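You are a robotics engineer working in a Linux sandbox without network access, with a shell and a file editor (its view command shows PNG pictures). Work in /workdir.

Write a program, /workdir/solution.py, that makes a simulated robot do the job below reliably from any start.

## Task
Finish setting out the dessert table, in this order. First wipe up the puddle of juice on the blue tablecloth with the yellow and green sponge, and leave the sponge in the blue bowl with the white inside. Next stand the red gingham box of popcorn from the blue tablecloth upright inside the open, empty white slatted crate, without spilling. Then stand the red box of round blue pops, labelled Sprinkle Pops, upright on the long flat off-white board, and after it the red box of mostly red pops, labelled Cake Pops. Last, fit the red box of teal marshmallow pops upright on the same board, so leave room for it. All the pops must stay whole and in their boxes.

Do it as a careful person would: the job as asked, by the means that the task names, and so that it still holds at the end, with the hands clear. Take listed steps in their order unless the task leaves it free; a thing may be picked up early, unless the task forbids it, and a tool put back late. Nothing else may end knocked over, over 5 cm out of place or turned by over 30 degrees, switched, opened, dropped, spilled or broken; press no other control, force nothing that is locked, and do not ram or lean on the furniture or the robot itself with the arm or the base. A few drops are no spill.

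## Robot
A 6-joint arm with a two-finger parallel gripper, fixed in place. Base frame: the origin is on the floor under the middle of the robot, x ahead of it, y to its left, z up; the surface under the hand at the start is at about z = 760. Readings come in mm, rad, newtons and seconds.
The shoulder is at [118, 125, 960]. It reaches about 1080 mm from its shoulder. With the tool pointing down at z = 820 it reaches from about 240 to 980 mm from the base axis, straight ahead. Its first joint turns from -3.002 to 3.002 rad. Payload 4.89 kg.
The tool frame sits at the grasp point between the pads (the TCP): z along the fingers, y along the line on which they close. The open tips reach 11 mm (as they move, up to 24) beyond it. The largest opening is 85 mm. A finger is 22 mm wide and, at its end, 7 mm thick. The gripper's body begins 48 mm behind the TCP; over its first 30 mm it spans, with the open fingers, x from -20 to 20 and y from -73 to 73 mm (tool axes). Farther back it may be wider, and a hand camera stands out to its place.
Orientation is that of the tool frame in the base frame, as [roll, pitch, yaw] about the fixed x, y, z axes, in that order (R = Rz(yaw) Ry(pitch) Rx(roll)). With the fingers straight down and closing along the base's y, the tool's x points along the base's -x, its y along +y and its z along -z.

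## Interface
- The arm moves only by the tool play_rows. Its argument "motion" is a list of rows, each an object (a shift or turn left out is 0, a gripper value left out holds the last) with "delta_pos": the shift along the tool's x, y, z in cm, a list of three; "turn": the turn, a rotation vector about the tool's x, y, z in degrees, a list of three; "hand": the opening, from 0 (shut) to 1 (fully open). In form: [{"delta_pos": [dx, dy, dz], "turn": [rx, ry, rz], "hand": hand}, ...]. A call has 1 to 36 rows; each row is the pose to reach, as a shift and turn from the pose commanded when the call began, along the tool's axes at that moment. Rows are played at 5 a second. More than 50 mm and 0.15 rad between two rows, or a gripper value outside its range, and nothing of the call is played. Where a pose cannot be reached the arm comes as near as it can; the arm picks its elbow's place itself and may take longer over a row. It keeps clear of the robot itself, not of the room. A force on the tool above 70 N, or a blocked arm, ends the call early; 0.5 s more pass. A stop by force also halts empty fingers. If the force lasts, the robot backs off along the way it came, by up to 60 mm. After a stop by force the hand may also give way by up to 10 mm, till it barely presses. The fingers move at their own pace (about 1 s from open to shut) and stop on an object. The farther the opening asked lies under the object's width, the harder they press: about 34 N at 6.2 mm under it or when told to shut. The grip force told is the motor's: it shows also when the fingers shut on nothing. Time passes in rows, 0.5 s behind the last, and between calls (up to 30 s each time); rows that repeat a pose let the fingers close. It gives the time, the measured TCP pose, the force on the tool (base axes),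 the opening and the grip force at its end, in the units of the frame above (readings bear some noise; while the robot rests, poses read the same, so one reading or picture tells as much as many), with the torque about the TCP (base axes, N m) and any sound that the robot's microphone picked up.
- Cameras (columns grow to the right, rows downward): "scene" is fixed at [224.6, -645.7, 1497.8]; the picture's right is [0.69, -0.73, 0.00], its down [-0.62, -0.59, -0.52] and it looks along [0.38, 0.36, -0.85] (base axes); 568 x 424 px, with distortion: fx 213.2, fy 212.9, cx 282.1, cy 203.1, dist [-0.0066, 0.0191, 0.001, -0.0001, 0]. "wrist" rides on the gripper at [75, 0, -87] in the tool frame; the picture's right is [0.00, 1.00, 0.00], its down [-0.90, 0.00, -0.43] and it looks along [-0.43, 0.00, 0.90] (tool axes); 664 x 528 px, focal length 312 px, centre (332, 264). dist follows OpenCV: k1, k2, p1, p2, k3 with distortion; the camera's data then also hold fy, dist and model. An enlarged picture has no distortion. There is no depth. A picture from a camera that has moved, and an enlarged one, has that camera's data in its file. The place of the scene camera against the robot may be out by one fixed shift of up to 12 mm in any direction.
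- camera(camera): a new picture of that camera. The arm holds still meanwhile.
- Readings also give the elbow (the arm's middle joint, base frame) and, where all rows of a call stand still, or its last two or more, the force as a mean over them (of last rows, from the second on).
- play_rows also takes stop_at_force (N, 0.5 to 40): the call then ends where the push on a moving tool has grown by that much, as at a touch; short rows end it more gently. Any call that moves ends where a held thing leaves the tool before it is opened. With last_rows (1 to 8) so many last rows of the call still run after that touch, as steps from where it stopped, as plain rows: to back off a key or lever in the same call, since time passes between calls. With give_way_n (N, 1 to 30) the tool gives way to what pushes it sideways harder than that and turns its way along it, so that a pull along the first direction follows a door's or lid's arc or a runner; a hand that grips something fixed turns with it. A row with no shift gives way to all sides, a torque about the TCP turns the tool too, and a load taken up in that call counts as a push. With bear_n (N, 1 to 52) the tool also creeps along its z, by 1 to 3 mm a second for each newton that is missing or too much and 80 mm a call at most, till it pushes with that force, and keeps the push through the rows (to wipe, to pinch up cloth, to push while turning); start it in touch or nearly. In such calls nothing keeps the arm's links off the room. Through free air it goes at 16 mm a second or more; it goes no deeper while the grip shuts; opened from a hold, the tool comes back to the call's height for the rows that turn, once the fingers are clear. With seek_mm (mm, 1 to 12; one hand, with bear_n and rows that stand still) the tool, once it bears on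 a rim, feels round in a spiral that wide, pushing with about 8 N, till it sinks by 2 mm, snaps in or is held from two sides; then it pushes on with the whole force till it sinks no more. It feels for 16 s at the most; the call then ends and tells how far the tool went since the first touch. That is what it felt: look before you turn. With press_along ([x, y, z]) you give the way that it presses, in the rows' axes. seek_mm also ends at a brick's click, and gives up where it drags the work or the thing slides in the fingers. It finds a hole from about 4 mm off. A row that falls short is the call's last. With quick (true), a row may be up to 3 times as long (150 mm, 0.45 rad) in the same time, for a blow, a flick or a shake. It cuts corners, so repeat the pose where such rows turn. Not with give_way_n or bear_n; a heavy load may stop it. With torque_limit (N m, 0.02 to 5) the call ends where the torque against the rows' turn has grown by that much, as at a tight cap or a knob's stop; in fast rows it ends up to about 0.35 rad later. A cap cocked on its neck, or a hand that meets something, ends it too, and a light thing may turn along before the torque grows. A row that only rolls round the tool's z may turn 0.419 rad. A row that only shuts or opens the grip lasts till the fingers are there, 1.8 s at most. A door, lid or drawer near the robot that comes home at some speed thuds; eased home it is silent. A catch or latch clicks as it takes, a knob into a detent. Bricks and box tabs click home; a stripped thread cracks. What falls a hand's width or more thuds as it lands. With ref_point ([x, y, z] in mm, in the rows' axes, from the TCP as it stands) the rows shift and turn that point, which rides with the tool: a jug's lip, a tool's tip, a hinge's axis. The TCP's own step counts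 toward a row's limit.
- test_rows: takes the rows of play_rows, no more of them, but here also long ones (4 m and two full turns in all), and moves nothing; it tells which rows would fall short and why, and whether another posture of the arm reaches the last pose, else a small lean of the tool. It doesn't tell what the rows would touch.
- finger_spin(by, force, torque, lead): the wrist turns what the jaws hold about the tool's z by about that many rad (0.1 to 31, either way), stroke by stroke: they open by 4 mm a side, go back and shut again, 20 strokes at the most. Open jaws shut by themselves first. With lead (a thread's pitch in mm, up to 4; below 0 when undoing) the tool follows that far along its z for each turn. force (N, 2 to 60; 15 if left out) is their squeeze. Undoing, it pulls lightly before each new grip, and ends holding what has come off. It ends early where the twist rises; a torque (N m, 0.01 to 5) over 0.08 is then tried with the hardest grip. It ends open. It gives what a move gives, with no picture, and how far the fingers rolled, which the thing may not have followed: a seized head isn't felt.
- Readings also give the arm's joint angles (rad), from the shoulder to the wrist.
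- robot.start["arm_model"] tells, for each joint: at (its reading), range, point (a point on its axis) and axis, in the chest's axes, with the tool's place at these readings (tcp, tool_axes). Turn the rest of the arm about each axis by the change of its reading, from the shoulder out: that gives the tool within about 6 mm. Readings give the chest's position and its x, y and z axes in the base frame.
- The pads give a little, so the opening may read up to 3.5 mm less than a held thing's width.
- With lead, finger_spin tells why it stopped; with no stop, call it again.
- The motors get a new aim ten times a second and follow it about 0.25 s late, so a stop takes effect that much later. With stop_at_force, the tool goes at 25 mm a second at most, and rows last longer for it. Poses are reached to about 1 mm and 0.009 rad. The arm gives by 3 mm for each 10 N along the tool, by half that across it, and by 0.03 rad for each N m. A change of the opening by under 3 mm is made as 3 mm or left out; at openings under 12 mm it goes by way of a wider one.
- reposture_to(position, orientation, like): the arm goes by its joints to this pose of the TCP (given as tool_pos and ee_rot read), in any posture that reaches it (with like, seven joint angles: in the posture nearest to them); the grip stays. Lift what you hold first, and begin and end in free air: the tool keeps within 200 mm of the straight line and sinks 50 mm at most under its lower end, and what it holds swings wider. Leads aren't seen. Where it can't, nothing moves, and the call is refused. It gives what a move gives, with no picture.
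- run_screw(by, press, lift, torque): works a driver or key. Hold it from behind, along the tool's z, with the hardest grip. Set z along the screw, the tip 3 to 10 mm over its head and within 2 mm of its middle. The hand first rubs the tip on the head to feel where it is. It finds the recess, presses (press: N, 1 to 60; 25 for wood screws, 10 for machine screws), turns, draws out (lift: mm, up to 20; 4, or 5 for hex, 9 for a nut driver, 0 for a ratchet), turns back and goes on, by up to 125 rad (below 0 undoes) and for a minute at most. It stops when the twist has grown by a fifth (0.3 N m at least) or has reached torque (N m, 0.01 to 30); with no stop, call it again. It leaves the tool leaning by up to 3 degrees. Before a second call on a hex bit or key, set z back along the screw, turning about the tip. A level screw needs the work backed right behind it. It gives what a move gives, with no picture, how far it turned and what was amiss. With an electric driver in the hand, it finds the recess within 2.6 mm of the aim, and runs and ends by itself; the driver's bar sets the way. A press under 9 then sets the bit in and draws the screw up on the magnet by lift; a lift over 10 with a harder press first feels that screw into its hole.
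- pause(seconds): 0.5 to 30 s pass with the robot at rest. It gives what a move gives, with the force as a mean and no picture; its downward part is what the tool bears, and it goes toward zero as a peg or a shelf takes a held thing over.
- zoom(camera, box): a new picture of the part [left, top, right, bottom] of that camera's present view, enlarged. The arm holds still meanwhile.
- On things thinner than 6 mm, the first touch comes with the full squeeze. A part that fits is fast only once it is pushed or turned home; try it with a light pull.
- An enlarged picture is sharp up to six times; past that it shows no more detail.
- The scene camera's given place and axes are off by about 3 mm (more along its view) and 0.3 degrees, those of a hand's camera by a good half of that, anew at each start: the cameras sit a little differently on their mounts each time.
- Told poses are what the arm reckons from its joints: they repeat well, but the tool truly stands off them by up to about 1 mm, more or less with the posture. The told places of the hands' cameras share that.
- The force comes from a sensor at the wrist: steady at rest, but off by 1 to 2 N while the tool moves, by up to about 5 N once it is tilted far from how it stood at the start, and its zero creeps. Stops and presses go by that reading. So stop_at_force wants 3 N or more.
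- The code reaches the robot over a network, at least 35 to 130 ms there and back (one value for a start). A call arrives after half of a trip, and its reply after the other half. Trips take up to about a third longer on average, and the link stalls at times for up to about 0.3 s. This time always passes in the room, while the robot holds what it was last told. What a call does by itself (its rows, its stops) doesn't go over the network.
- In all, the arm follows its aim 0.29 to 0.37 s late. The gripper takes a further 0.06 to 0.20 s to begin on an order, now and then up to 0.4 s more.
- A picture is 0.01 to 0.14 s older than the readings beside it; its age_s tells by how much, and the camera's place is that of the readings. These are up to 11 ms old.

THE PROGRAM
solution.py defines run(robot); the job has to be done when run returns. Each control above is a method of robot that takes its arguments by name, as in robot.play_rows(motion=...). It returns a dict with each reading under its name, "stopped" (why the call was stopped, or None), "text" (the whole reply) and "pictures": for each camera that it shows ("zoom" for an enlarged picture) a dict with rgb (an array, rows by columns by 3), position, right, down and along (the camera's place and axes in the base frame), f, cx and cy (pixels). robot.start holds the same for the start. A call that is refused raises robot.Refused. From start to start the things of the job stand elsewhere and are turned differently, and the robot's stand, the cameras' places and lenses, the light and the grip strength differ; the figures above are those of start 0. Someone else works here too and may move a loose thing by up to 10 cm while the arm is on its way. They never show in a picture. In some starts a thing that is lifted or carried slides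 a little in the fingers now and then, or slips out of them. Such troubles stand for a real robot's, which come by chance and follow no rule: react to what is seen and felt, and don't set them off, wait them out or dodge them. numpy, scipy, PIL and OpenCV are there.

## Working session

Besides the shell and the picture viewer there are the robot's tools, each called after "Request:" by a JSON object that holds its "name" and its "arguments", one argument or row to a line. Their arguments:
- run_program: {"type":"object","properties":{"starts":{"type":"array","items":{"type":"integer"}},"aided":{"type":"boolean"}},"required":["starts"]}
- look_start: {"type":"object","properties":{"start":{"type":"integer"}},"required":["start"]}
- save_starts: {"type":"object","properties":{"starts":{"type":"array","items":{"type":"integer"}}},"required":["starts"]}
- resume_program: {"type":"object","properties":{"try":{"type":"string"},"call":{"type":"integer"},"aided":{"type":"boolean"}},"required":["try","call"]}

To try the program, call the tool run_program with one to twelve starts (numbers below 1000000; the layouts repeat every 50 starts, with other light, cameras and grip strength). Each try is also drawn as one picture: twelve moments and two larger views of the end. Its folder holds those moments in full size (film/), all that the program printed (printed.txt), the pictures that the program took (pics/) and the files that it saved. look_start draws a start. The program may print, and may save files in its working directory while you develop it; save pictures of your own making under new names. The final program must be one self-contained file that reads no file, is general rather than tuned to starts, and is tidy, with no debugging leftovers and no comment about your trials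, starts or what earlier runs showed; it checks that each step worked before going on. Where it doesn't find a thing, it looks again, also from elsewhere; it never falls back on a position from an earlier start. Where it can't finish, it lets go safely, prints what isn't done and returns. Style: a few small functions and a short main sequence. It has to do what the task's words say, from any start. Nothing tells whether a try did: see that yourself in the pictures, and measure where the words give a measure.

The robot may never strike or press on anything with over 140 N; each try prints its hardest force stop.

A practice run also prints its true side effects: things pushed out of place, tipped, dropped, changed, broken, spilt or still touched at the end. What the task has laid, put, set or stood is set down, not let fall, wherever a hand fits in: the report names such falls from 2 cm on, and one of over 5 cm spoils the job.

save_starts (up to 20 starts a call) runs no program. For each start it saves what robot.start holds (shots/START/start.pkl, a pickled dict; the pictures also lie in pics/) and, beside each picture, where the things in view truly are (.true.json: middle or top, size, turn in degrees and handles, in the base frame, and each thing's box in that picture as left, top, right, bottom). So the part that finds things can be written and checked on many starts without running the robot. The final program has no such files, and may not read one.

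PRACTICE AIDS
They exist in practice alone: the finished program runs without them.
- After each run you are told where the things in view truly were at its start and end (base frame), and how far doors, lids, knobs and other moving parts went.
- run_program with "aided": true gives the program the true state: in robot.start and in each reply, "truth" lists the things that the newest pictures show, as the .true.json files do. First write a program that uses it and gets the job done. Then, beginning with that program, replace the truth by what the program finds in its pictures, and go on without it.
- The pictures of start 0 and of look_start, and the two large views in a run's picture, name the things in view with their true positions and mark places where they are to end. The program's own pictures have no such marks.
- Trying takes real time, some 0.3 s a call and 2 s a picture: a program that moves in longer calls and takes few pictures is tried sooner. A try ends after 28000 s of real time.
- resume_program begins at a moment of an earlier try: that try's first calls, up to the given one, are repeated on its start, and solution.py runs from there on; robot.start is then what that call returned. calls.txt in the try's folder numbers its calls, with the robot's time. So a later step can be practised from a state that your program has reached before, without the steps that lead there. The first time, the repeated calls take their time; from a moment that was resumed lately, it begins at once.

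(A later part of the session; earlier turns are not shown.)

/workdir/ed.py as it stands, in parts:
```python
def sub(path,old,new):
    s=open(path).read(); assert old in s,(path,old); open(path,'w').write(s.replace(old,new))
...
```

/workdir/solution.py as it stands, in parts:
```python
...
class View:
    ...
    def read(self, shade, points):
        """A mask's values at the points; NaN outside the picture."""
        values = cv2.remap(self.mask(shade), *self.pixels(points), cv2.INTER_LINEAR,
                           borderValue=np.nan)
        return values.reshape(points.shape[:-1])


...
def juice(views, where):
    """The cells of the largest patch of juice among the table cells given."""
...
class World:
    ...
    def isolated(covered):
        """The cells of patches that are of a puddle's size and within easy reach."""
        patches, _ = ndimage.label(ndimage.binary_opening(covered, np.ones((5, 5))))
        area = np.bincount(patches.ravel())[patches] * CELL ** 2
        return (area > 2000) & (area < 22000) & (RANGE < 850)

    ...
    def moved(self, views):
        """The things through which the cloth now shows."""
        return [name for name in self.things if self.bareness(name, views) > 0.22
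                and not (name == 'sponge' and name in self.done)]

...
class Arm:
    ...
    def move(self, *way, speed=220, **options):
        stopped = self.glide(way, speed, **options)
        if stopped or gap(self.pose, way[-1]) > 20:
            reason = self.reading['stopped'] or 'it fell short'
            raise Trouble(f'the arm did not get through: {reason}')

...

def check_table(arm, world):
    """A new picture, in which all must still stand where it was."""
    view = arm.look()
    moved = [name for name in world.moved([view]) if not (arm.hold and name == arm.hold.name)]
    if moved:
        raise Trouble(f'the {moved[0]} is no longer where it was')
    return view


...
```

```bash
cd /workdir; cat src/a_head.py; cat src/c_plan.py
```

```text
"""Set out the dessert table: wipe up the juice, then put away the popcorn and the pops.

Everything is found with the wrist camera, by fitting the things' known shapes to its
pictures. Lengths are in mm and angles in degrees. A pose is a 4 x 4 matrix in the base
frame; a thing's origin is the middle of its underside, with x along its length.
"""
import copy
import functools
import itertools
from collections import defaultdict, namedtuple

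import cv2
import numpy as np
from scipy import ndimage

TABLE = 760.0
BASE = np.array([60.0, 0.0, 960.0])
OPEN = 85.0

# shade: the colour mask in which a thing's edges show; least: the match that it takes to
# count as found; floor: the height at which it carries another thing; heads: the middles of
# its pops, with the label facing +y.
Kind = namedtuple('Kind', 'size shade least floor heads', defaults=(0, ()))
KINDS = {
    'bowl': Kind((248, 248, 100), 'solid', 0.47, floor=8),
    'crate': Kind((395, 154, 133), 'bright', 0.33, floor=6),
    'board': Kind((370, 116, 9), 'solid', 0.2, floor=9),
    'sponge': Kind((90, 60, 32), 'green', 0.35),
    'marshmallow pops': Kind((110, 68, 112), 'red', 0.24, heads=(
        (-67, 20, 155), (-32, 19, 145), (-2, 20, 157), (32, 20, 156), (67, 19, 145),
        (-52, -23, 158), (-19, -24, 163), (17, -22, 158), (50, -21, 151))),
    'cake pops': Kind((110, 68, 112), 'red', 0.24, heads=(
        (6, 20, 133), (69, 20, 149), (-42, -22, 152), (6, -21, 151), (54, -21, 151))),
    'sprinkle pops': Kind((105, 68, 112), 'red', 0.24, heads=(
        (-34, 23, 153), (11, 21, 142), (-19, -29, 172), (23, -28, 173), (66, -28, 178))),
    'popcorn': Kind((106, 61, 163), 'popcorn', 0.09),
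}
POPS = ('sprinkle pops', 'cake pops', 'marshmallow pops')
BOXES = ('popcorn',) + POPS
HOMES = {'sponge': 'bowl', 'popcorn': 'crate', **dict.fromkeys(POPS, 'board')}
HEAD_RADIUS = 18
STRIPE = (39, 75)
WALL = 10
CLUTTER_HEIGHT = 80

CELL = 4.0
GRID = np.stack(np.meshgrid(np.arange(-300, 1300, CELL), np.arange(-1200, 1200, CELL), [TABLE],
                            indexing='ij'), -1)[:, :, 0]
RANGE = np.linalg.norm((GRID - BASE)[..., :2], axis=-1)


class Trouble(Exception):
    """A step did not go as planned."""


# ---------------------------------------------------------------- geometry

def rotation(vector):
    return cv2.Rodrigues(np.radians(vector))[0]


def frame(position=(0, 0, 0), **turns):
    """A pose at `position`, turned about the named fixed axes in the order given."""
    pose = np.eye(4)
    for axis, angle in turns.items():
        pose[:3, :3] = rotation([float(angle) * (axis == name) for name in 'xyz']) @ pose[:3, :3]
    pose[:3, 3] = position
    return pose


def tool(position, heading, lean=0.0):
    """A tool pose with the fingers down, leaning towards `heading`; the camera trails."""
    return frame(position, y=180 - lean, z=heading)


def polar(radius, azimuth, z):
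    angle = np.radians(azimuth)
    return np.array([BASE[0] + radius * np.cos(angle), BASE[1] + radius * np.sin(angle), z])


def bearing(vector):
    return np.degrees(np.arctan2(vector[1], vector[0]))


def lifted(pose, rise):
    return frame((0, 0, rise)) @ pose


def raised(pose, z):
    """The pose at a height of at least z."""
    return lifted(pose, max(0, z - pose[2, 3]))


def backed(pose, distance):
    return pose @ frame((0, 0, -distance))


def transform(poses, points):
    """Points of shape (m, 3) as placed by one pose or by a stack of them."""
    return np.asarray(points) @ np.swapaxes(poses[..., :3, :3], -1, -2) + poses[..., None, :3, 3]


def turn_between(a, b):
    return np.degrees(cv2.Rodrigues(a[:3, :3].T @ b[:3, :3])[0].ravel())


def shift(a, b):
    return np.linalg.norm(a[:3, 3] - b[:3, 3])


def gap(a, b):
    """How far two poses lie apart, a degree counting as 6 mm."""
    return max(shift(a, b), 6 * np.linalg.norm(turn_between(a, b)))


def blend(a, b, share):
    pose = frame(a[:3, 3] + share * (b[:3, 3] - a[:3, 3]))
    pose[:3, :3] = a[:3, :3] @ rotation(share * turn_between(a, b))
    return pose


def subdivide(way, step):
    poses = [way[0]]
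    for a, b in zip(way, way[1:]):
        count = int(np.ceil(gap(a, b) / step - 1e-6))
        poses += [b if k == count else blend(a, b, k / count) for k in range(1, count + 1)]
    return poses


def lattice(*axes):
    return np.array(list(itertools.product(*axes)), float)


def offsets(shifts, angles, axis):
    """A stack of poses: every shift with every turn about one axis."""
    turns = np.array([frame(**{axis: angle}) for angle in angles])
    poses = np.tile(turns, (len(shifts), 1, 1))
    poses[:, :3, 3] = np.repeat(shifts, len(turns), axis=0)
    return poses


def cells(points):
    """The indices of the grid cells under some points."""
    indices = np.rint((points - GRID[0, 0])[:, :2] / CELL).clip(0, np.array(RANGE.shape) - 1)
    return tuple(indices.astype(int).T)


def outside(name, pose, points):
    """How far points lie outside a thing's outline as seen from above; negative within."""
    length, width, _ = KINDS[name].size
    local = abs((points - pose[:3, 3]) @ pose[:3, :2])
    if name == 'bowl':
        return np.linalg.norm(local, axis=-1) - length / 2
    beyond = local - (length / 2, width / 2)
    return np.linalg.norm(beyond.clip(0), axis=-1) + beyond.max(axis=-1).clip(max=0)


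# ---------------------------------------------------------------- room to move

def balls(low, high, radius):
    """Rows of x, y, z and radius that roughly fill a block."""
    axes = [np.linspace(a + radius, b - radius,
                        int(np.ceil((b - a - 2 * radius) / max(1.3 * radius, 12))) + 1)
            if b - a > 2 * radius else [(a + b) / 2] for a, b in zip(low, high)]
    return lattice(*axes, [radius])


FINGER = np.vstack([balls((-11, 42, -26), (11, 52, 15), 5),
                    balls((-18, 40, -48), (18, 68, -24), 12)])
FINGERS = np.vstack([FINGER, FINGER * (1, -1, 1, 1)])
HAND = np.vstack([
    FINGERS,
    balls((-20, -73, -90), (20, 73, -48), 12),       # knuckles
    balls((-30, -38, -110), (37, 38, -84), 12),      # body
    balls((-38, -38, -170), (38, 38, -80), 38),
    balls((-57, -15, -115), (-35, 15, -77), 8),      # plug
    balls((35, -8, -125), (70, 8, -100), 8),         # bracket
    balls((62, -15, -116), (98, 15, -80), 15)])      # camera
LINK_RADII = (65, 55, 45, 45, 45, 45, 45, 47, 47, 45, 45, 46, 45, 46, 42, 42)
# How far the balls of links, fingers and hand may dip into the table.
TABLE_LEEWAY = np.repeat((0, 1000, 10), (len(LINK_RADII), len(FINGERS), len(HAND) - len(FINGERS)))
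MAST, MAST_RADIUS = np.array([-140, -190]), 85
UP = np.array([0, 0, 1.0])
FAR, STANDOFF, CLOSE = 230, 120, 55
HOVER = 20
DETOURS = ((0, 110), (0, 70, 140), (0, -45, 45, -90, 90), (0, -45, 45, -90, 90), (0, -25, 25),
           (0, 0.15, 0.3, 0.4, 0.5, 0.6, 0.7), (0, 25, 50, 90, 135, 165, 195))


class Linkage:
    """The arm's joint angles and links for a tool pose, with the elbow up."""

    def __init__(self, start):
        model = start['arm_model']
        joints, across = np.array(model['point']), np.array(model['axis'][1])
        along = np.array(model['tool_axes'][2])
        self.upper = np.linalg.norm(np.cross(joints[3] - joints[1], across))
        self.fore = np.linalg.norm(np.cross(joints[4] - joints[3], across))
        self.side = (joints[5] - joints[0]) @ across
        self.wrist = np.linalg.norm(np.cross(joints[6] - joints[5], along))
        self.hand = (model['tcp'] - joints[5]) @ along
        self.limits = np.delete(np.array(model['range']), 2, axis=0)
        # Narrower ranges keep the arm from folding onto itself and off the wrist's singularity.
        self.limits[1, 0], self.limits[2, 1], self.limits[4] = -0.85, 2.76, (0.22, 2.52)

    def solve(self, poses):
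        """Joint angles, the slack left in the joints (as a length) and points along the links."""
        x, z = poses[:, :3, 0], poses[:, :3, 2]
        flange = poses[:, :3, 3] - self.hand * z - BASE
        pan = (np.arctan2(flange[:, 1], flange[:, 0])
               - np.arcsin(np.minimum(1, self.side / np.hypot(flange[:, 0], flange[:, 1]))))
        out = np.c_[np.cos(pan), np.sin(pan), 0 * pan]
        across = np.cross(UP, out)
        link = np.cross(z, across)
        link /= np.linalg.norm(link, axis=1, keepdims=True)
        wrist = flange - self.wrist * link - self.side * across
        reach = np.linalg.norm(wrist, axis=1)
        bend = np.arccos(np.clip((reach ** 2 - self.upper ** 2 - self.fore ** 2)
                                 / (2 * self.upper * self.fore), -1, 1))
        tilt = (np.arctan2((wrist * out).sum(1), wrist[:, 2])
                - np.arctan2(self.fore * np.sin(bend), self.upper + self.fore * np.cos(bend)))
        pitch = tilt + bend + np.arctan2(link[:, 2], (link * out).sum(1))
        swivel = np.arccos((z * across).sum(1))
        roll = np.arctan2((np.cross(x, link) * z).sum(1), -(link * x).sum(1))
        angles = np.c_[pan, tilt, bend, pitch, swivel, roll]
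        spare = np.minimum(angles - self.limits[:, 0], self.limits[:, 1] - angles).min(axis=1)
        slack = np.minimum(200 * spare, self.upper + self.fore - reach)
        elbow = self.upper * (np.sin(tilt)[:, None] * out + np.cos(tilt)[:, None] * UP)
        forearm = np.linspace(elbow, wrist + 0.06 * (wrist - elbow), 9)
        points = [*forearm, wrist - 15 * across, wrist + 60 * across,
                  wrist + self.side * across - 15 * link, flange - 50 * link,
                  flange - 15 * z, flange + 35 * z, flange + 80 * z]
        return angles, slack, np.stack(points, axis=1) + BASE


def distance(name, pose, points):
    """How far points lie from a standing thing, pops included; bowl and crate are hollow."""
    kind = KINDS[name]
    flat = outside(name, pose, points)
    above = points[..., 2] - pose[2, 3] - kind.size[2]
    if name in ('bowl', 'crate'):
        taper = -above.clip(max=0) if name == 'bowl' else 0
        flat = np.maximum(flat + 0.2 * taper, -flat - WALL - 0.45 * taper)
    apart = np.hypot(flat.clip(0), above.clip(0))
    if kind.heads:
        local = (points - pose[:3, 3]) @ pose[:3, :3]
        beyond = local - local.clip(np.min(kind.heads, axis=0), np.max(kind.heads, axis=0))
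        apart = np.minimum(apart, np.linalg.norm(beyond, axis=-1) - HEAD_RADIUS)
    return apart


def cargo(name, grip):
    """Balls that stand for a held thing, in the tool's frame."""
    length, width, height = KINDS[name].size
    filled = np.vstack([balls((-length / 2, -width / 2, 0), (length / 2, width / 2, height), 14),
                        *[(*head, HEAD_RADIUS) for head in KINDS[name].heads]])
    return np.c_[transform(np.linalg.inv(grip), filled[:, :3]), filled[:, 3]]


def first(option):
    return option[0]


def risk(clearance):
    return np.exp(-np.maximum(clearance, -60) / 12)


class World:
    """What is known of the table, and the room that it leaves the arm."""

    def __init__(self, start):
        self.linkage = Linkage(start)
        self.things, self.done, self.views, self.tried = {}, set(), [], []
        self.table = self.puddle = np.zeros(RANGE.shape, bool)
        self.to_clutter = np.full(RANGE.shape, 1000.0)

    def resting(self, name, pose):
        """The pose at the height of whatever carries the thing there."""
        home = HOMES.get(name)
        inside = home in self.things and outside(home, self.things[home], pose[:3, 3]) < -15
        return lifted(pose, TABLE + (KINDS[home].floor if inside else 0) - pose[2, 3])

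    def vacant(self, points):
        """Whether points lie clear of all the boxes found so far."""
        return np.all([outside(name, pose, points) > 22
                       for name, pose in self.things.items() if name in BOXES], axis=0)

    def find(self, name):
        """The pose of the best likeness of a thing anywhere in the views, or None."""
        best, best_score = None, KINDS[name].least
        free = RANGE < (900 if name in HOMES else 1150)
        if HOMES.get(name) in self.things:
            free |= outside(HOMES[name], self.things[HOMES[name]], GRID) < 0
        free &= self.vacant(GRID)
        for guess in candidates(name, self.views, free, 20 if name in BOXES else 7):
            pose = fit(name, self.resting(name, guess), self.views)
            score = quality(name, pose, self.views) * likeness(name, pose, self.views)
            if score > best_score and self.vacant(pose[:3, 3]):
                best, best_score = pose, score
        return best

    def name_pops(self):
        """The pop boxes are alike in shape: share out their names by the pops' colours."""
        names = [name for name in POPS if name not in self.done]
        poses = [self.things.pop(name) for name in names if name in self.things]
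        order = max(itertools.permutations(names, len(poses)), key=lambda order: sum(
            flavour(name, pose, self.views) for name, pose in zip(order, poses)))
        for name, pose in zip(order, poses):
            self.things[name] = label_forward(fit(name, pose, self.views), self.views)

    def update(self, views):
        """Find all that isn't put away yet; whatever else covers the cloth is clutter."""
        self.views = views
        gone = self.moved(views)
        self.done -= {name for name, home in HOMES.items() if name in gone or home in gone}
        kept = self.done | {HOMES[name] for name in self.done if name in HOMES}
        self.things = {name: pose for name, pose in self.things.items() if name in kept}
        for name in KINDS:
            if name not in self.things and (pose := self.find(name)) is not None:
                self.things[name] = pose
        self.name_pops()
        bare, self.table = tablecloth(views)
        covered = self.table & ~bare
        for name, pose in self.things.items():
            covered &= outside(name, pose, GRID) > (4 if name in ('board', 'crate') else 10)
        self.puddle = juice(views, covered & self.isolated(covered))
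        covered &= ~ndimage.binary_dilation(self.puddle, iterations=3)
        clutter = ndimage.binary_opening(covered, np.ones((5, 5)))
        self.to_clutter = ndimage.distance_transform_edt(~clutter) * CELL

    @staticmethod
    def isolated(covered):
        """The cells of patches that are of a puddle's size and within easy reach."""
        patches, _ = ndimage.label(ndimage.binary_opening(covered, np.ones((5, 5))))
        area = np.bincount(patches.ravel())[patches] * CELL ** 2
        return (area > 2000) & (area < 22000) & (RANGE < 850)

    def screened(self, name, points, view):
        """For points of a thing, whether other things stand between them and the camera."""
        rays = np.linspace(points, view.position, 40)
        return self.apart(rays.reshape(-1, 3), name).reshape(40, -1).min(axis=0) < 4

    def bareness(self, name, views):
        """The share of cloth seen where a thing should be, with nothing else in between."""
        points = core(name, self.things[name])
        seen = [np.where(self.screened(name, points, view), np.nan, 1 - view.read('solid', points))
                for view in facing(views, points[-1], UP, 0.25)]
        return average(seen, prior=4)

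    def moved(self, views):
        """The things through which the cloth now shows."""
        return [name for name in self.things if self.bareness(name, views) > 0.22
                and not (name == 'sponge' and name in self.done)]

    def missing(self):
        names = [name for name in KINDS if name not in self.things]
        return names + (['juice'] if 'juice' not in self.done and not self.puddle.any() else [])

    def room(self, poses, skip=None, grip=None):
        """The least gap at each pose; `skip` is the thing reached for, or held by `grip`."""
        angles, slack, links = self.linkage.solve(poses)
        carried = HAND if grip is None else np.vstack([HAND, cargo(skip, grip)])
        points = np.concatenate([links, transform(poses, carried[:, :3])], axis=1)
        radii = np.broadcast_to(np.r_[LINK_RADII, carried[:, 3]], points.shape[:2])
        over = points[..., 2] - radii - TABLE
        gaps = np.linalg.norm(points[..., :2] - MAST, axis=-1) - MAST_RADIUS - radii
        gaps[:, :len(TABLE_LEEWAY)] = np.minimum(gaps[:, :len(TABLE_LEEWAY)],
                                                 over[:, :len(TABLE_LEEWAY)] + TABLE_LEEWAY)
        near = over < 260
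        gaps[near] = np.minimum(gaps[near], self.apart(points[near], skip) - radii[near])
        slack[1:][abs(np.diff(angles[:, 5])) > 1] = -100
        return np.minimum(gaps.min(axis=1), slack + 15 * (slack > 0))

    def apart(self, points, skip):
        """How far points lie from the nearest thing on the table."""
        above = (points[:, 2] - TABLE - CLUTTER_HEIGHT).clip(0)
        return np.min([np.hypot(self.to_clutter[cells(points)], above)]
                      + [distance(name, pose, points) for name, pose in self.things.items()
                         if name not in (skip, 'board')], axis=0)

    def clearance(self, way, *load):
        return self.room(np.array(subdivide(way, 25)), *load).min()

    def swing(self, a, b):
        """A way from one pose to another that goes round the base."""
        ends = []
        for pose, angles in zip((a, b), self.linkage.solve(np.array([a, b]))[0]):
            offset, heading = pose[:3, 3] - BASE, bearing(pose[:3, 1]) - 90
            heading += 360 * round((np.degrees(angles[0] - angles[5]) - heading) / 360)
            lean = np.degrees(np.arctan2(-pose[2, 0], -pose[2, 2]))
            ends.append(np.r_[np.hypot(*offset[:2]), bearing(offset), pose[2, 3], heading, lean])
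        count = int((abs(ends[1] - ends[0]) * (1, 12, 1, 4, 4)).max() / 30) + 2
        return [a] + [tool(polar(*at[:3]), *at[3:]) for at in np.linspace(*ends, count)[1:-1]] + [b]

    def judge(self, way, *load):
        """What a way costs for being tight, and whether it is free. A load costs for being
        high as well, since that is where a slip does harm."""
        way = np.array(subdivide(way, 25))
        room = self.room(way, *load)
        cost = risk(2 * room - 22).sum() / 5
        if load:
            drops = way[1:, 2, 3] - load[1][2, 3] - TABLE
            steps = np.linalg.norm(np.diff(way[:, :3, 3], axis=0), axis=1)
            harm = np.interp(drops, (30, 70, 270), (0, 0.006, 0.01))
            cost += steps @ harm * (1 if load[0] in BOXES else 0.2)
        return cost, room.min() > min(0, room[0] - 2)

    def route(self, a, b):
        """A way for the empty hand: up, across and down, if need be backing out first or
        coming in from ahead; or else a detour. None if there is no way."""
        for ending in ([b], [lifted(backed(b, -100), 220), b]):
            ways = []
            for out, z in itertools.product((a, backed(a, 100)), (1140, 1080, 1020, 960, 0)):
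                way = [a, out, *self.swing(raised(out, z), raised(ending[0], z)), *ending]
                cost, free = self.judge(way)
                ways.append((not free, cost + 0.05 * len(ways), way))
            blocked, _, way = min(ways, key=lambda option: option[:2])
            if not blocked:
                return way
        return self.haul(a, b)[1]

    def detour(self, a, b, back, lead, x, y, turn, share, rise):
        """A low way for a load. It backs out, bulges and turns aside on the way, rises after a
        share of it and ends with a straight lead."""
        low = max(a[2, 3], b[2, 3] + HOVER)
        out = backed(lifted(a, 10), back) if back else a
        entry = frame(lead * np.cross(UP, b[:3, 1])) @ b
        path = self.swing(raised(out, low), raised(entry, low))
        for k, bulge in enumerate(np.sin(np.linspace(0, np.pi, len(path)))):
            at = path[k][:3, 3]
            path[k] = frame(at + bulge * np.array([x, y, 0]), z=bulge * turn) @ frame(-at) @ path[k]
        path.append(raised(b, low))
        k = int(share * len(path))
        return [a, out, *path[:k + 1], *[lifted(pose, rise) for pose in path[k:]], b]

    def haul(self, a, b, *load):
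        """The cost and the poses of the best way found by varying a detour."""
        @functools.cache
        def cost(settings):
            tightness, free = self.judge(self.detour(a, b, *settings), *load)
            return not free, tightness

        found = []
        for rise in (0, 165):
            settings = (0, 0, 0, 0, 0, 0, rise)
            for k, values in 3 * list(enumerate(DETOURS)):
                varied = [(*settings[:k], value, *settings[k + 1:]) for value in values]
                settings = min(varied, key=cost)
            found.append(settings)
        best = min(found, key=cost)
        return (np.inf, None) if cost(best)[0] else (cost(best)[1], self.detour(a, b, *best))

    def access(self, name, pose, grip):
        """The room that the open hand has on its way to or from a thing that stands at a pose."""
        then = copy.copy(self)
        then.things = {**self.things, name: pose}
        clear = backed(pose @ grip, STANDOFF)
        return min(then.clearance([pose @ grip, clear], name),
                   then.clearance([clear, lifted(clear, 100)]))


def parking(world, hand, hold):
    """The place on the cloth straight below a load, if it can be left there; else None."""
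    spot = frame((0, 0, TABLE), z=bearing(hold.pose(hand)[:3, 1]) - 90)
    spot[:2, 3] = (hand - hold.landing(spot)[0])[:2, 3]
    length, width, _ = KINDS[hold.name].size
    x, y = length / 2 + 8, width / 2 + 8
    outline = transform(spot, lattice((-x, 0, x), (-y, 0, y), [0]))
    free = (world.table[cells(outline)].all()
            and all(outside(name, pose, outline).min() > 0 for name, pose in world.things.items())
            and world.clearance([hand, spot @ hold.planned], hold.name, hold.planned) > 8)
    return spot if free else None


def grips(name):
    """Tool poses in a thing's own frame, each with a cost. Boxes are pinched near the rim,
    which is as deep as the pads reach, and from an end, under the pops."""
    length, _, height = KINDS[name].size
    if name == 'sponge':
        options = [(abs(lean) / 200 + abs(x) / 150, (x, 0, 30), lean)
                   for lean in range(-40, 50, 10) for x in (0, -18, 18)]
    elif name == 'popcorn':
        options = [(0, (0, 0, height - 19), 15), (0.02, (-5, 0, height - 16), 25)]
        options += [(0.1, (22 - length / 2, 0, height - 16), lean) for lean in (25, 35, 45)]
    else:
        options = [(cost, (inset - length / 2, 0, height - 15), lean)
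                   for cost, inset in ((0, 21), (0.25, 17)) for lean in range(45, 85, 5)]
    heads = np.reshape(KINDS[name].heads, (-1, 3))
    for (cost, point, lean), end in itertools.product(options, (0, 180)):
        grip = frame(z=end) @ tool(point, 0, lean)
        hand = transform(np.array([backed(grip, d) for d in (0, 15, 30, 60)]), HAND[:, :3])
        apart = np.linalg.norm(hand[..., None, :] - heads, axis=-1) - HAND[:, 3:] - HEAD_RADIUS
        if apart.min(initial=60) > 3:
            yield cost + risk(2 * apart.min(initial=60)), grip


def spots(world, name):
    """The poses in which a thing may be left, each with a cost. The sponge may go in end first.
    Pop boxes stand across the board, side by side, and its middle is kept for the last."""
    if name == 'sponge':
        places = lattice([0], range(0, 360, 30), (0, -20, 20))
    elif name == 'popcorn':
        places = lattice((0, -90, 90), (90, -90, 0, 180), [0])
    else:
        places = lattice([0] if name == POPS[-1] else (-118, 118), (90, -90), [0])
    home, floor = world.things[HOMES[name]], KINDS[HOMES[name]].floor
    return [(abs(tilt) / 150 + abs(x) / 200, home @ frame((x, 0, floor), y=tilt, z=yaw))
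            for x, yaw, tilt in places]


def choices(world, name):
    """Grips with spots that leave room at both ends, each with a cost: first the best of each
    spot and end, then the second best, and so on. A grip costs more each time it is tried."""
    takes = []
    for cost, grip in grips(name):
        room = world.access(name, world.things[name], grip)
        cost += 0.2 * sum(gap(world.things[name] @ grip, take) < 25 for take in world.tried)
        takes += [(cost + risk(room), grip)] if room > 0 else []
    alike = defaultdict(list)
    for cost, grip in sorted(takes, key=first)[:16]:
        for index, (extra, spot) in enumerate(spots(world, name)):
            descent = [lifted(spot @ grip, KINDS[HOMES[name]].size[2] + HOVER), spot @ grip]
            room = min(world.access(name, spot, grip), world.clearance(descent, name, grip))
            if room > 0:
                alike[index, grip[1, 1] > 0].append((cost + extra + risk(room), grip, spot))
    ranked = [((rank, choice[0]), choice) for group in alike.values()
              for rank, choice in enumerate(sorted(group, key=first))]
    return [choice for _, choice in sorted(ranked, key=first)]


def plan(world, name, hand):
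    """The grip and the spot for a thing that leave the most room from start to end."""
    best = (np.inf, None, None)
    for count, (cost, grip, spot) in enumerate(choices(world, name)[:16], 1):
        take = world.things[name] @ grip
        if cost < best[0] and world.route(hand, backed(take, STANDOFF)):
            cost += world.haul(take, spot @ grip, name, grip)[0] / 4
            best = min(best, (cost, grip, spot), key=first)
        if count >= 4 and best[0] < np.inf:
            break
    if best[0] == np.inf:
        raise Trouble(f'there is no room to move the {name}')
    return best[1:]


def plan_wipe(world, grip):
    """To-and-fro strokes over the puddle, turned the way that leaves the most room."""
    wet = GRID[world.puddle]
    best = (np.inf, None)
    for yaw in range(0, 360, 15):
        middle = frame(wet.mean(axis=0), z=yaw)
        local = transform(np.linalg.inv(middle), wet)
        low, high = local.min(axis=0), local.max(axis=0)
        inset = min(32, (high - low)[0] / 2)
        lanes = np.linspace(low[0] + inset, high[0] - inset, 2 + int((high - low)[0] / 130))
        way = [middle @ frame((x, y, 0)) @ grip
               for x in lanes for y in (low[1] - 8, high[1] + 8, low[1] - 8)]
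        clearance = world.clearance([lifted(way[0], 60), *way, lifted(way[-1], 60)], 'sponge', grip)
        roll = world.linkage.solve(way[0][None])[0][0, 5]
        if clearance > 0:
            best = min(best, (risk(clearance) + 0.02 * abs(roll), way), key=first)
    if best[1] is None:
        raise Trouble('there is no room to wipe')
    return best[1]
```

```bash
cd /workdir; cat src/b_see.py; cat dbg_move.py; cat ed.py; cat dev.sh build.sh
```

```text
# ---------------------------------------------------------------- seeing

# The right half of the open hand in the wrist picture, in focal lengths from its centre.
HAND_OUTLINE = np.array([(0, 188), (85, 188), (125, 215), (140, 175), (98, 105), (100, 38),
                         (135, 38), (185, 100), (215, 120), (400, 120), (900, 900), (0, 900)]) / 312


def colour_mask(rgb, shade):
    """How far each pixel of a picture shows a shade."""
    r, g, b = cv2.split(cv2.GaussianBlur(np.float32(rgb), (0, 0), 0.7) + 4)
    least, most = np.minimum(np.minimum(r, g), b), np.maximum(np.maximum(r, g), b)
    if shade == 'bright':
        return 2.5 * np.log((least + 10) / (262 - least))
    if shade == 'redness':
        return cv2.GaussianBlur(np.clip(2.5 * (r - g) / (r + g), 0, 1), (0, 0), 1.9)
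    if shade == 'gingham':
        checks = (r > 1.15 * g) & (b > 0.9 * g) & (r > b)
        return cv2.morphologyEx(np.uint8(checks), cv2.MORPH_CLOSE, np.ones((11, 11)))
    if shade == 'popcorn':
        cream = np.clip(25 * (g - b) / (g + b) - 0.25, 0, 1) * (g > 0.75 * r)
        return np.clip((r / b - 0.3) / 0.7, 0, 1) * (1 - cv2.GaussianBlur(cream, (0, 0), 1.5) / 2)
    return {
        'solid': (r > 0.45 * b) | (g > 0.78 * b) | (g < 1.35 * r),
        'red': (r > np.minimum(1.7 * g, g + 80)) & (r > 1.4 * b),
        'green': (g > 1.15 * r) & (g > 1.15 * b),
        'teal': (g > 1.25 * r) & (g > 0.8 * b) & (b > 0.9 * g),
        'pale': (least > 0.6 * most) & (most > 70),
        'pink': (r > 1.1 * g) & (r < 1.9 * g) & (b > 0.85 * g) & (b < 1.4 * g),
    }[shade]


class View:
    """A wrist picture whose colour masks can be read at points in space."""

    def __init__(self, picture, load=None):
        self.rgb, self.position = np.uint8(picture['rgb']), np.array(picture['position'], float)
        focal, centre = picture['f'], np.array([picture['cx'], picture['cy']])
        lens = np.array([(focal, 0, centre[0]), (0, focal, centre[1]), (0, 0, 1)])
        lens = lens @ [picture[axis] for axis in ('right', 'down', 'along')]
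        self.projection = np.c_[lens, -lens @ self.position]
        self.hidden = np.zeros(self.rgb.shape[:2], np.uint8)
        for side in (-1, 1):
            cv2.fillPoly(self.hidden, [np.int32(HAND_OUTLINE * (side, 1) * focal + centre)], 1)
        if load is not None:
            outline = np.int32(np.dstack(self.pixels(load)))
            cv2.fillConvexPoly(self.hidden, cv2.convexHull(outline), 1)

    @functools.lru_cache(maxsize=32)
    def mask(self, shade):
        """A shade's mask, NaN behind the hand and the load; but redness is to show the load."""
        mask = cv2.GaussianBlur(np.float32(colour_mask(self.rgb, shade)), (0, 0), 0.6)
        return mask if shade == 'redness' else np.where(self.hidden, np.float32('nan'), mask)

    def pixels(self, points):
        points = np.float32(points).reshape(-1, points.shape[-2], 3)
        column, row, depth = cv2.split(cv2.transform(points, self.projection))
        return [np.clip(value / np.maximum(depth, 1e-3), -9999, 9999) for value in (column, row)]

    def read(self, shade, points):
        """A mask's values at the points; NaN outside the picture."""
        values = cv2.remap(self.mask(shade), *self.pixels(points), cv2.INTER_LINEAR,
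                           borderValue=np.nan)
        return values.reshape(points.shape[:-1])


def average(values, axis=None, prior=1e-6):
    """The mean of the values that are known, drawn towards 0 where they are few."""
    return np.nansum(values, axis) / (np.isfinite(values).sum(axis) + prior)


def share(views, shade, points):
    return average([view.read(shade, points) for view in views])


def facing(views, point, direction, least):
    """The views that look at a point from about this direction."""
    sights = [view.position - point for view in views]
    return [view for view, sight in zip(views, sights)
            if sight @ direction > least * np.linalg.norm(sight)]


def layer(views, shade, height):
    """What each view shows on the level plane at this height over the table."""
    return np.array([view.read(shade, GRID + (0, 0, height)) for view in views])


def tablecloth(views):
    """Maps of where the cloth is bare, and of the whole table."""
    bare = np.fmin.reduce(layer(views, 'solid', 0)) < 0.5
    patches, _ = ndimage.label(ndimage.binary_opening(bare, iterations=2))
    largest = patches == np.argmax(np.bincount(patches[patches > 0], minlength=1))
    table = np.zeros(bare.shape, np.uint8)
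    cv2.fillConvexPoly(table, cv2.convexHull(cv2.findNonZero(np.uint8(largest))), 1)
    return bare, table > 0


def level(x0, x1, y0, y1, z):
    return np.array([(x0, y0, z), (x1, y0, z), (x1, y1, z), (x0, y1, z)], float)


def sides(length, width, low, high):
    ring = level(-length / 2, length / 2, -width / 2, width / 2, 0)
    return [np.array([a, b, b, a]) + np.outer((low, low, high, high), (0, 0, 1))
            for a, b in zip(ring, np.roll(ring, -1, axis=0))]


def faces(name):
    """The polygons that show in a thing's shade, anticlockwise as seen from outside."""
    length, width, height = KINDS[name].size
    x, y = length / 2, width / 2
    if name in POPS:
        return sides(length, width, 0, STRIPE[0]) + sides(length, width, STRIPE[1], height)
    if name == 'bowl':
        angles = np.linspace(0, 2 * np.pi, 40, endpoint=False)
        return [np.c_[x * np.cos(angles), y * np.sin(angles), np.full(40, height)]]
    if name == 'crate':
        return [level(-x, x, -y, WALL - y, height), level(-x, x, y - WALL, y, height),
                level(-x, WALL - x, -y, y, height), level(x - WALL, x, -y, y, height)]
    top = [level(-x, x, -y, y, height)]
    return top if name == 'sponge' else top + sides(length, width, 0, height)


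def edge_points(name):
    """Points on the faces' edges, each with the way inwards, the room there and the normal."""
    found = []
    for face in faces(name):
        normal = np.cross(face[1] - face[0], face[2] - face[1])
        normal /= np.linalg.norm(normal)
        for a, b in zip(face, np.roll(face, -1, axis=0)):
            length = np.linalg.norm(b - a)
            inwards = np.cross(normal, b - a) / length
            room = ((face - a) @ inwards).max() / 2
            count = round(length / max(12, KINDS[name].size[0] / 20))
            found += [(a + (b - a) * (k + 0.5) / count, inwards, [room], normal)
                      for k in range(count if length > WALL else 0)]
    return [np.array(column) for column in zip(*found)]


EDGES = {name: edge_points(name) for name in KINDS}


def match(name, poses, views, blur):
    """For each pose, how well the shade steps across the thing's visible edges."""
    points, inwards, room, normals = EDGES[name]
    depth = blur * (np.arange(len(points))[:, None] % 3 + 1) / 3
    inner = transform(poses, points + inwards * np.minimum(depth, room))
    outer = transform(poses, points - inwards * depth)
    steps = []
    for view in views:
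        sight = view.position - inner
        towards = (sight * (normals @ np.swapaxes(poses[:, :3, :3], 1, 2))).sum(-1)
        step = view.read(KINDS[name].shade, inner) - view.read(KINDS[name].shade, outer)
        step[towards < 0.15 * np.linalg.norm(sight, axis=-1)] = np.nan
        steps.append(np.clip(step, -1, 1))
    return average(np.hstack(steps), axis=1, prior=12)


def fit(name, pose, views, blurs=(12, 12, 6, 6, 3, 3, 2)):
    """Slide and turn a standing thing until it matches the views."""
    notches = np.array([0, -1, 1, -2, 2])
    for blur in blurs:
        step = notches * blur / 3
        turns = [0] if name == 'bowl' else np.degrees(step / (KINDS[name].size[0] / 2))
        poses = pose @ offsets(lattice(step, step, [0]), turns, 'z')
        pose = poses[np.argmax(match(name, poses, views, blur))]
    return pose


def quality(name, pose, views, blur=12):
    return match(name, pose[None], views, blur)[0]


def hints(name, views):
    """A map of the table in which the thing stands out, and whether it does so as a ring."""
    height = KINDS[name].size[2]
    if name in POPS:
        low, stripe, high = (layer(views, 'red', z) for z in (20, 57, 93))
        return average(np.minimum(low, high) - stripe, axis=0).clip(0), True
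    if name == 'popcorn':
        prism = np.vstack([layer(views, 'solid', z) for z in (0, 50, 100, height)])
        return tablecloth(views)[1] & (np.fmin.reduce(prism) > 0.5), False
    plane = layer(views, KINDS[name].shade, height)
    least = np.fmin.reduce(plane)
    return np.where(np.isfinite(least), least, np.nanmedian(least)), name == 'crate'


def candidates(name, views, free, count):
    """The poses in the free cells at which the thing's outline best fits its map."""
    plane, ring = hints(name, views)
    length = KINDS[name].size[0]
    span = np.arange(-(length // 1.6 // CELL), length // 1.6 // CELL + 1) * CELL
    yaws = [0] if name == 'bowl' else np.arange(0, 180, 900 / length)
    fits = []
    for yaw in yaws:
        beyond = outside(name, frame(z=yaw), lattice(span, span, [0]))
        beyond += WALL / 2 if name == 'crate' else 0
        plus = abs(beyond) < 6 if ring else abs(beyond + 10) < 10
        minus = ~plus & (abs(beyond) < 18 if ring else abs(beyond - 8) < 8)
        kernel = (plus / plus.sum() - minus / minus.sum()).reshape(len(span), -1)
        fitting = cv2.filter2D(np.float32(plane), -1, np.float32(kernel)) * free
        fits.append(cv2.dilate(fitting, None)[::3, ::3].copy())
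    fits = np.array(fits)
    highest = ndimage.maximum_filter(fits, (9, 3, 3), mode='wrap')
    peaks = map(tuple, np.argwhere((fits == highest) & (fits > 0.01)))
    return [frame(GRID[3 * row, 3 * column], z=yaws[turn])
            for turn, row, column in sorted(peaks, key=lambda peak: -fits[peak])[:count]]


def core(name, pose):
    """Points well inside a thing: as long as it stands there, they hide the cloth."""
    length, width, height = KINDS[name].size
    if name == 'bowl':
        return transform(pose, lattice((-75, 0, 75), (-75, 0, 75), [height]))
    heights = (12, 25, height - 25, height - 12) if name in BOXES else [height - 4]
    x, y = length / 2 - width / 5, width / 2 - width / 5
    return transform(pose, lattice(np.linspace(-x, x, 5), (-y, 0, y), heights))


def likeness(name, pose, views):
    """From 0 to 1: how far a thing of the right shape also has the right colours."""
    if name in POPS:
        return 1
    if name == 'popcorn':
        return min(1, gingham_rim(pose, views) / 0.5)
    return share(views, 'green' if name == 'sponge' else 'pale', core(name, pose))


def flavour(name, pose, views):
    """How well the pops over a box suit a name: the cake pops are red, the marshmallows teal."""
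    top = transform(pose, lattice(np.linspace(-45, 45, 7), (-20, 20), [155]))
    red, teal = share(views, 'red', top), share(views, 'teal', top)
    return (0.15 - red - teal, red, teal)[POPS.index(name)]


def gingham_rim(pose, views):
    """The share of gingham seen where the upper walls of the popcorn box should be."""
    length, width, height = KINDS['popcorn'].size
    rim = np.vstack([lattice(np.linspace(-40, 40, 7), (-width / 2, width / 2), [height - 12]),
                     lattice((-length / 2, length / 2), np.linspace(-20, 20, 5), [height - 12])])
    return share(views, 'gingham', transform(pose, rim))


def gingham_end(pose, view):
    """The share of gingham seen high on the end of the popcorn box that faces the camera."""
    length, _, height = KINDS['popcorn'].size
    end = np.sign((view.position - pose[:3, 3]) @ pose[:3, 0]) * length / 2
    patch = lattice([end], np.linspace(-20, 20, 5), height - np.array([12, 22, 32]))
    return share([view], 'gingham', transform(pose, patch))


def label_forward(pose, views):
    """The pose of a pop box, turned half round if need be so that its label faces +y."""
    def label_seen(pose):
        label = transform(pose, lattice((-15, 0, 15), [34], (42, 57, 72)))
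        return average([view.read('pale', label) - 0.4
                        for view in facing(views, label[4], pose[:3, 1], 0.15)])
    return max((pose, pose @ frame(z=180)), key=label_seen)


def juice(views, where):
    """The cells of the largest patch of juice among the table cells given."""
    pink = average(layer(views, 'pink', 0), axis=0) > 0.5
    patches, count = ndimage.label(ndimage.binary_opening(pink & where))
    if not count:
        return np.zeros_like(where)
    return patches == np.argmax(np.bincount(patches[patches > 0]))


class Hold:
    """A thing in the hand; a box's near end is watched to tell how it slides."""

    def __init__(self, name, origin, hand):
        self.name, self.origin, self.pattern = name, origin, None
        self.grip = self.planned = np.linalg.inv(origin) @ hand
        length, width, height = KINDS[name].size
        end = -np.sign(self.grip[0, 2]) * length / 2
        margin = -3 if name == 'popcorn' else 10
        side, top = width / 2 + margin, height + margin - 2
        self.face = np.random.default_rng(0).uniform((end, -side, -margin), (end, side, top),
                                                     (1200, 3))
        self.on_box = (abs(self.face[:, 1]) < width / 2 + 4) & (self.face[:, 2] > -8)

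    def pose(self, hand):
        return hand @ np.linalg.inv(self.grip)

    def corners(self, hand):
        length, width, height = KINDS[self.name].size
        return transform(self.pose(hand), lattice(
            (-length / 2 - 4, length / 2 + 4), (-width / 2 - 4, width / 2 + 4), (-4, height + 4)))

    def likeness(self, view, pose):
        """How well the end of the box, at this pose, correlates with its first picture."""
        pairs = np.array([self.pattern, view.read('redness', transform(pose, self.face))])
        pairs = pairs[:, np.isfinite(pairs).all(axis=0)]
        a, b = pairs - average(pairs, axis=1)[:, None]
        return a @ b / np.sqrt((a @ a) * (b @ b) + 1e-9) * len(a) / (len(a) + 20)

    def follow(self, view, hand):
        """Bring the grip up to date from a picture; whether the thing was recognised."""
        if self.pattern is None:
            self.pattern = self.on_box * view.read('redness', transform(self.pose(hand), self.face))
            return True
        pivot = frame(self.grip[:3, 3])
        before = self.pose(hand) @ pivot
        slides = offsets(lattice(range(-12, 13, 4), [0], range(-36, 9, 4)), range(-26, 27, 2), 'y')
        for step in (2, 1, 1, 0.5, 0.5, 0):
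            cost = 0.002 * np.linalg.norm(slides[:, :3, 3], axis=1) + 0.05 * abs(slides[:, 0, 2])
            scores = [self.likeness(view, pose) for pose in before @ slides @ np.linalg.inv(pivot)]
            best = np.argmax(scores - cost)
            shifts = np.arange(-2, 3) * step
            slides = offsets(lattice(shifts, [0], shifts), shifts * 0.7, 'y') @ slides[best]
        if recognised := scores[best] > 0.55:
            self.grip = pivot @ np.linalg.inv(before @ slides[0]) @ hand
        return recognised

    def slid(self):
        """Whether the thing has slid so far that it should be taken anew."""
        return shift(self.grip, self.planned) > 10 or abs(self.tilt()) > 10

    def tilt(self):
        """How far the thing has pivoted in the pads."""
        turn = self.planned[:3, :3] @ self.grip[:3, :3].T
        return np.degrees(np.arctan2(turn[0, 2], turn[2, 2]))

    def landing(self, spot):
        """Tool poses from the touch of the thing's lowest edge until it stands flat on a spot."""
        edge = np.array([np.sign(self.tilt()) * KINDS[self.name].size[0] / 2, 0, 0])
        way = np.array([spot @ frame(edge, y=angle) @ frame(-edge) @ self.grip
                        for angle in np.linspace(self.tilt(), 0, 6)])
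        way[:, :3, :3] = (spot @ self.planned)[:3, :3]
        return way




# ---- development: make the believed place of a thing wrong, as if it had been moved
_rm=np.random.default_rng(); _todo=set(_rm.choice(list(HOMES),2,replace=False))|{_rm.choice(['bowl','crate','board'])}
_put=put_away
def put_away(arm,world,name):
    for n in (name,HOMES[name]):
        if n in _todo and not (n=='board' and name!=POPS[0]):
            _todo.discard(n); true=world.things[n]
            for _ in range(40):
                d=_rm.uniform(20,100); a=_rm.uniform(0,6.28)
                fake=frame((d*np.cos(a),d*np.sin(a),0))@true@frame(z=_rm.uniform(-15,15)*(n in HOMES))
                L,W,_h=KINDS[n].size
                pts=transform(fake,lattice(np.linspace(-L/2,L/2,5),(-W/2,0,W/2),[30]))
                if n in HOMES and world.apart(pts,n).min()<10: continue
                world.things[n]=fake
                try: plan(world,name,arm.pose); _log('FAKE',n,'%.0f'%d,_p(true),_p(fake)); print('FAKE',n,round(d)); break
                except Trouble: world.things[n]=true
            break
    _put(arm,world,name)
def sub(path,old,new):
    s=open(path).read(); assert old in s,(path,old); open(path,'w').write(s.replace(old,new))
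A,B,C,D=['src/'+f for f in ('a_head.py','b_see.py','c_plan.py','d_act.py')]
sh /workdir/build.sh; cat /workdir/main.py /workdir/dbg.py > /workdir/solution.py
cat /workdir/src/[a-z]_*.py > /workdir/main.py
```

```bash
cd /workdir; cat > e60.py <<'EOF'
from ed import *
sub(C,"""        self.puddle = juice(views, covered & self.isolated(covered))
        covered &= ~ndimage.binary_dilation(self.puddle, iterations=3)
""","""        wet = juice(views, covered & self.isolated(covered))
        # A half-wiped puddle may be too small to show from afar, but it cannot have moved.
        self.puddle = wet if wet.any() else self.puddle
        covered &= ~ndimage.binary_dilation(wet, iterations=3)
""")
sub(D,"""    check_table(arm, world)
    arm.move(entry)
""","""    check_table(arm, world)
    arm.move(entry, speed=20, stop_at_force=5)
""")
EOF
python e60.py; sh dev.sh; cat dbg_move.py >> solution.py; python -c "import ast;ast.parse(open('solution.py').read())"; cat dbg.py | head -60; cat l2.sh
```

```text
# ---- development logging
import pickle as _pk, traceback as _tb, time as _t
_F=open('log.txt','w')
def _log(*a): print(*a,file=_F,flush=True)
def _p(p): return '(%.0f %.0f %.0f %.1f)'%(*p[:3,3],bearing(p[:3,0]))
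_n=[0]
_look=Arm.look
def look(self):
    r=self.robot.camera(camera='wrist'); _n[0]+=1
    _pk.dump(dict(pic=r['pictures']['wrist'],pose=self.pose,tag='',hold=self.hold and (self.hold.name,self.hold.grip),truth=r.get('truth')),open('d%03d.pkl'%_n[0],'wb'))
    _log('  look',_n[0])
    return View(r['pictures']['wrist'],self.hold.corners(self.pose) if self.hold else None)
Arm.look=look
_play=Arm.play
def play(self,poses,opening=None,**o):
    try: return _play(self,poses,opening,**o)
    finally:
        r=self.reading
        if opening is not None or o or r['stopped']: _log('   play',len(poses),opening,{k:v for k,v in o.items() if k!='press_along'},np.round(r['tool_pos'],1),'F',np.round(r['ft_force'],1),'w',r['gripper_width'],r['gripper_force'],(r['stopped'] or '')[:70])
Arm.play=play
def _wrap(owner,name,show):
    f=owner[name] if isinstance(owner,dict) else getattr(owner,name)
    def g(*a,**k):
        try: r=f(*a,**k)
        except Trouble as e: _log('TROUBLE in',name,e); raise
        _log(name,show(r,*a)); return r
    if isinstance(owner,dict): owner[name]=g
    else: setattr(owner,name,g)
_G=globals()
def _upd(r,w,v):
    _pk.dump((w.things,w.puddle,w.to_clutter),open('w%03d.pkl'%_n[0],'wb'))
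    return ' '.join(n[:4]+_p(p)+'%.2f'%(quality(n,p,v)*likeness(n,p,v)) for n,p in w.things.items())+' puddle %d'%(w.puddle.sum()*16)
_wrap(World,'update',_upd)
_wrap(_G,'plan',lambda r,w,n,h:'%s lean %.0f x %.0f spot %s access %.0f %.0f'%(n,np.degrees(np.arctan2(-r[0][2,0],-r[0][2,2])),r[0][0,3],_p(r[1]),w.access(n,w.things[n],r[0]),w.access(n,r[1],r[0])))
_wrap(_G,'sight',lambda r,a,w,n,c:n+_p(w.things[n])+' q %.2f'%quality(n,w.things[n],c))
_wrap(_G,'confirm',lambda r,w,n,v:n+_p(w.things[n])+' %.2f'%(gingham_end(w.things[n],v) if n=='popcorn' else quality(n,w.things[n],[v])))
def _fol(r,h,v,hand):
    d=h.planned@np.linalg.inv(h.grip)
    m=(h.planned-h.grip)[:3,3]
    return '%d x%.1f z%.1f tilt %.1f like %.2f'%(r,m[0],m[2],np.degrees(np.arctan2(d[0,2],d[2,2])),h.likeness(v,hand@np.linalg.inv(h.grip)))
_wrap(Hold,'follow',_fol)
def _mv(r,w,views):
    return ' '.join('%s %.2f'%(n[:3],b) for n in w.things if (b:=w.bareness(n,views))>0.04 and not (n=='sponge' and n in w.done))
_wrap(World,'moved',_mv)
_wrap(_G,'juice',lambda r,*a:r.sum()*16)
for _k in ('set_down','pick','grasp','withdraw','wipe','carry'): _wrap(_G,_k,lambda r,a,*b:'done t=%.0f'%a.reading['time'])
grep -v "^moved $\|^  look\|^juice\|^withdraw\|^set_down done\|^carry done" runs/$1/log.txt | sed -E 's/\{.stop_at_force.: ([0-9.]+)\}/s\1/; s/stopped in row ([0-9]+): the force on the tool.*/TOUCH\1/; s/ None / /; s/ +/ /g; s/^update.*(popc\([^)]*\)[0-9.]+)/update \1/' | cut -c1-${2:-200}
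```

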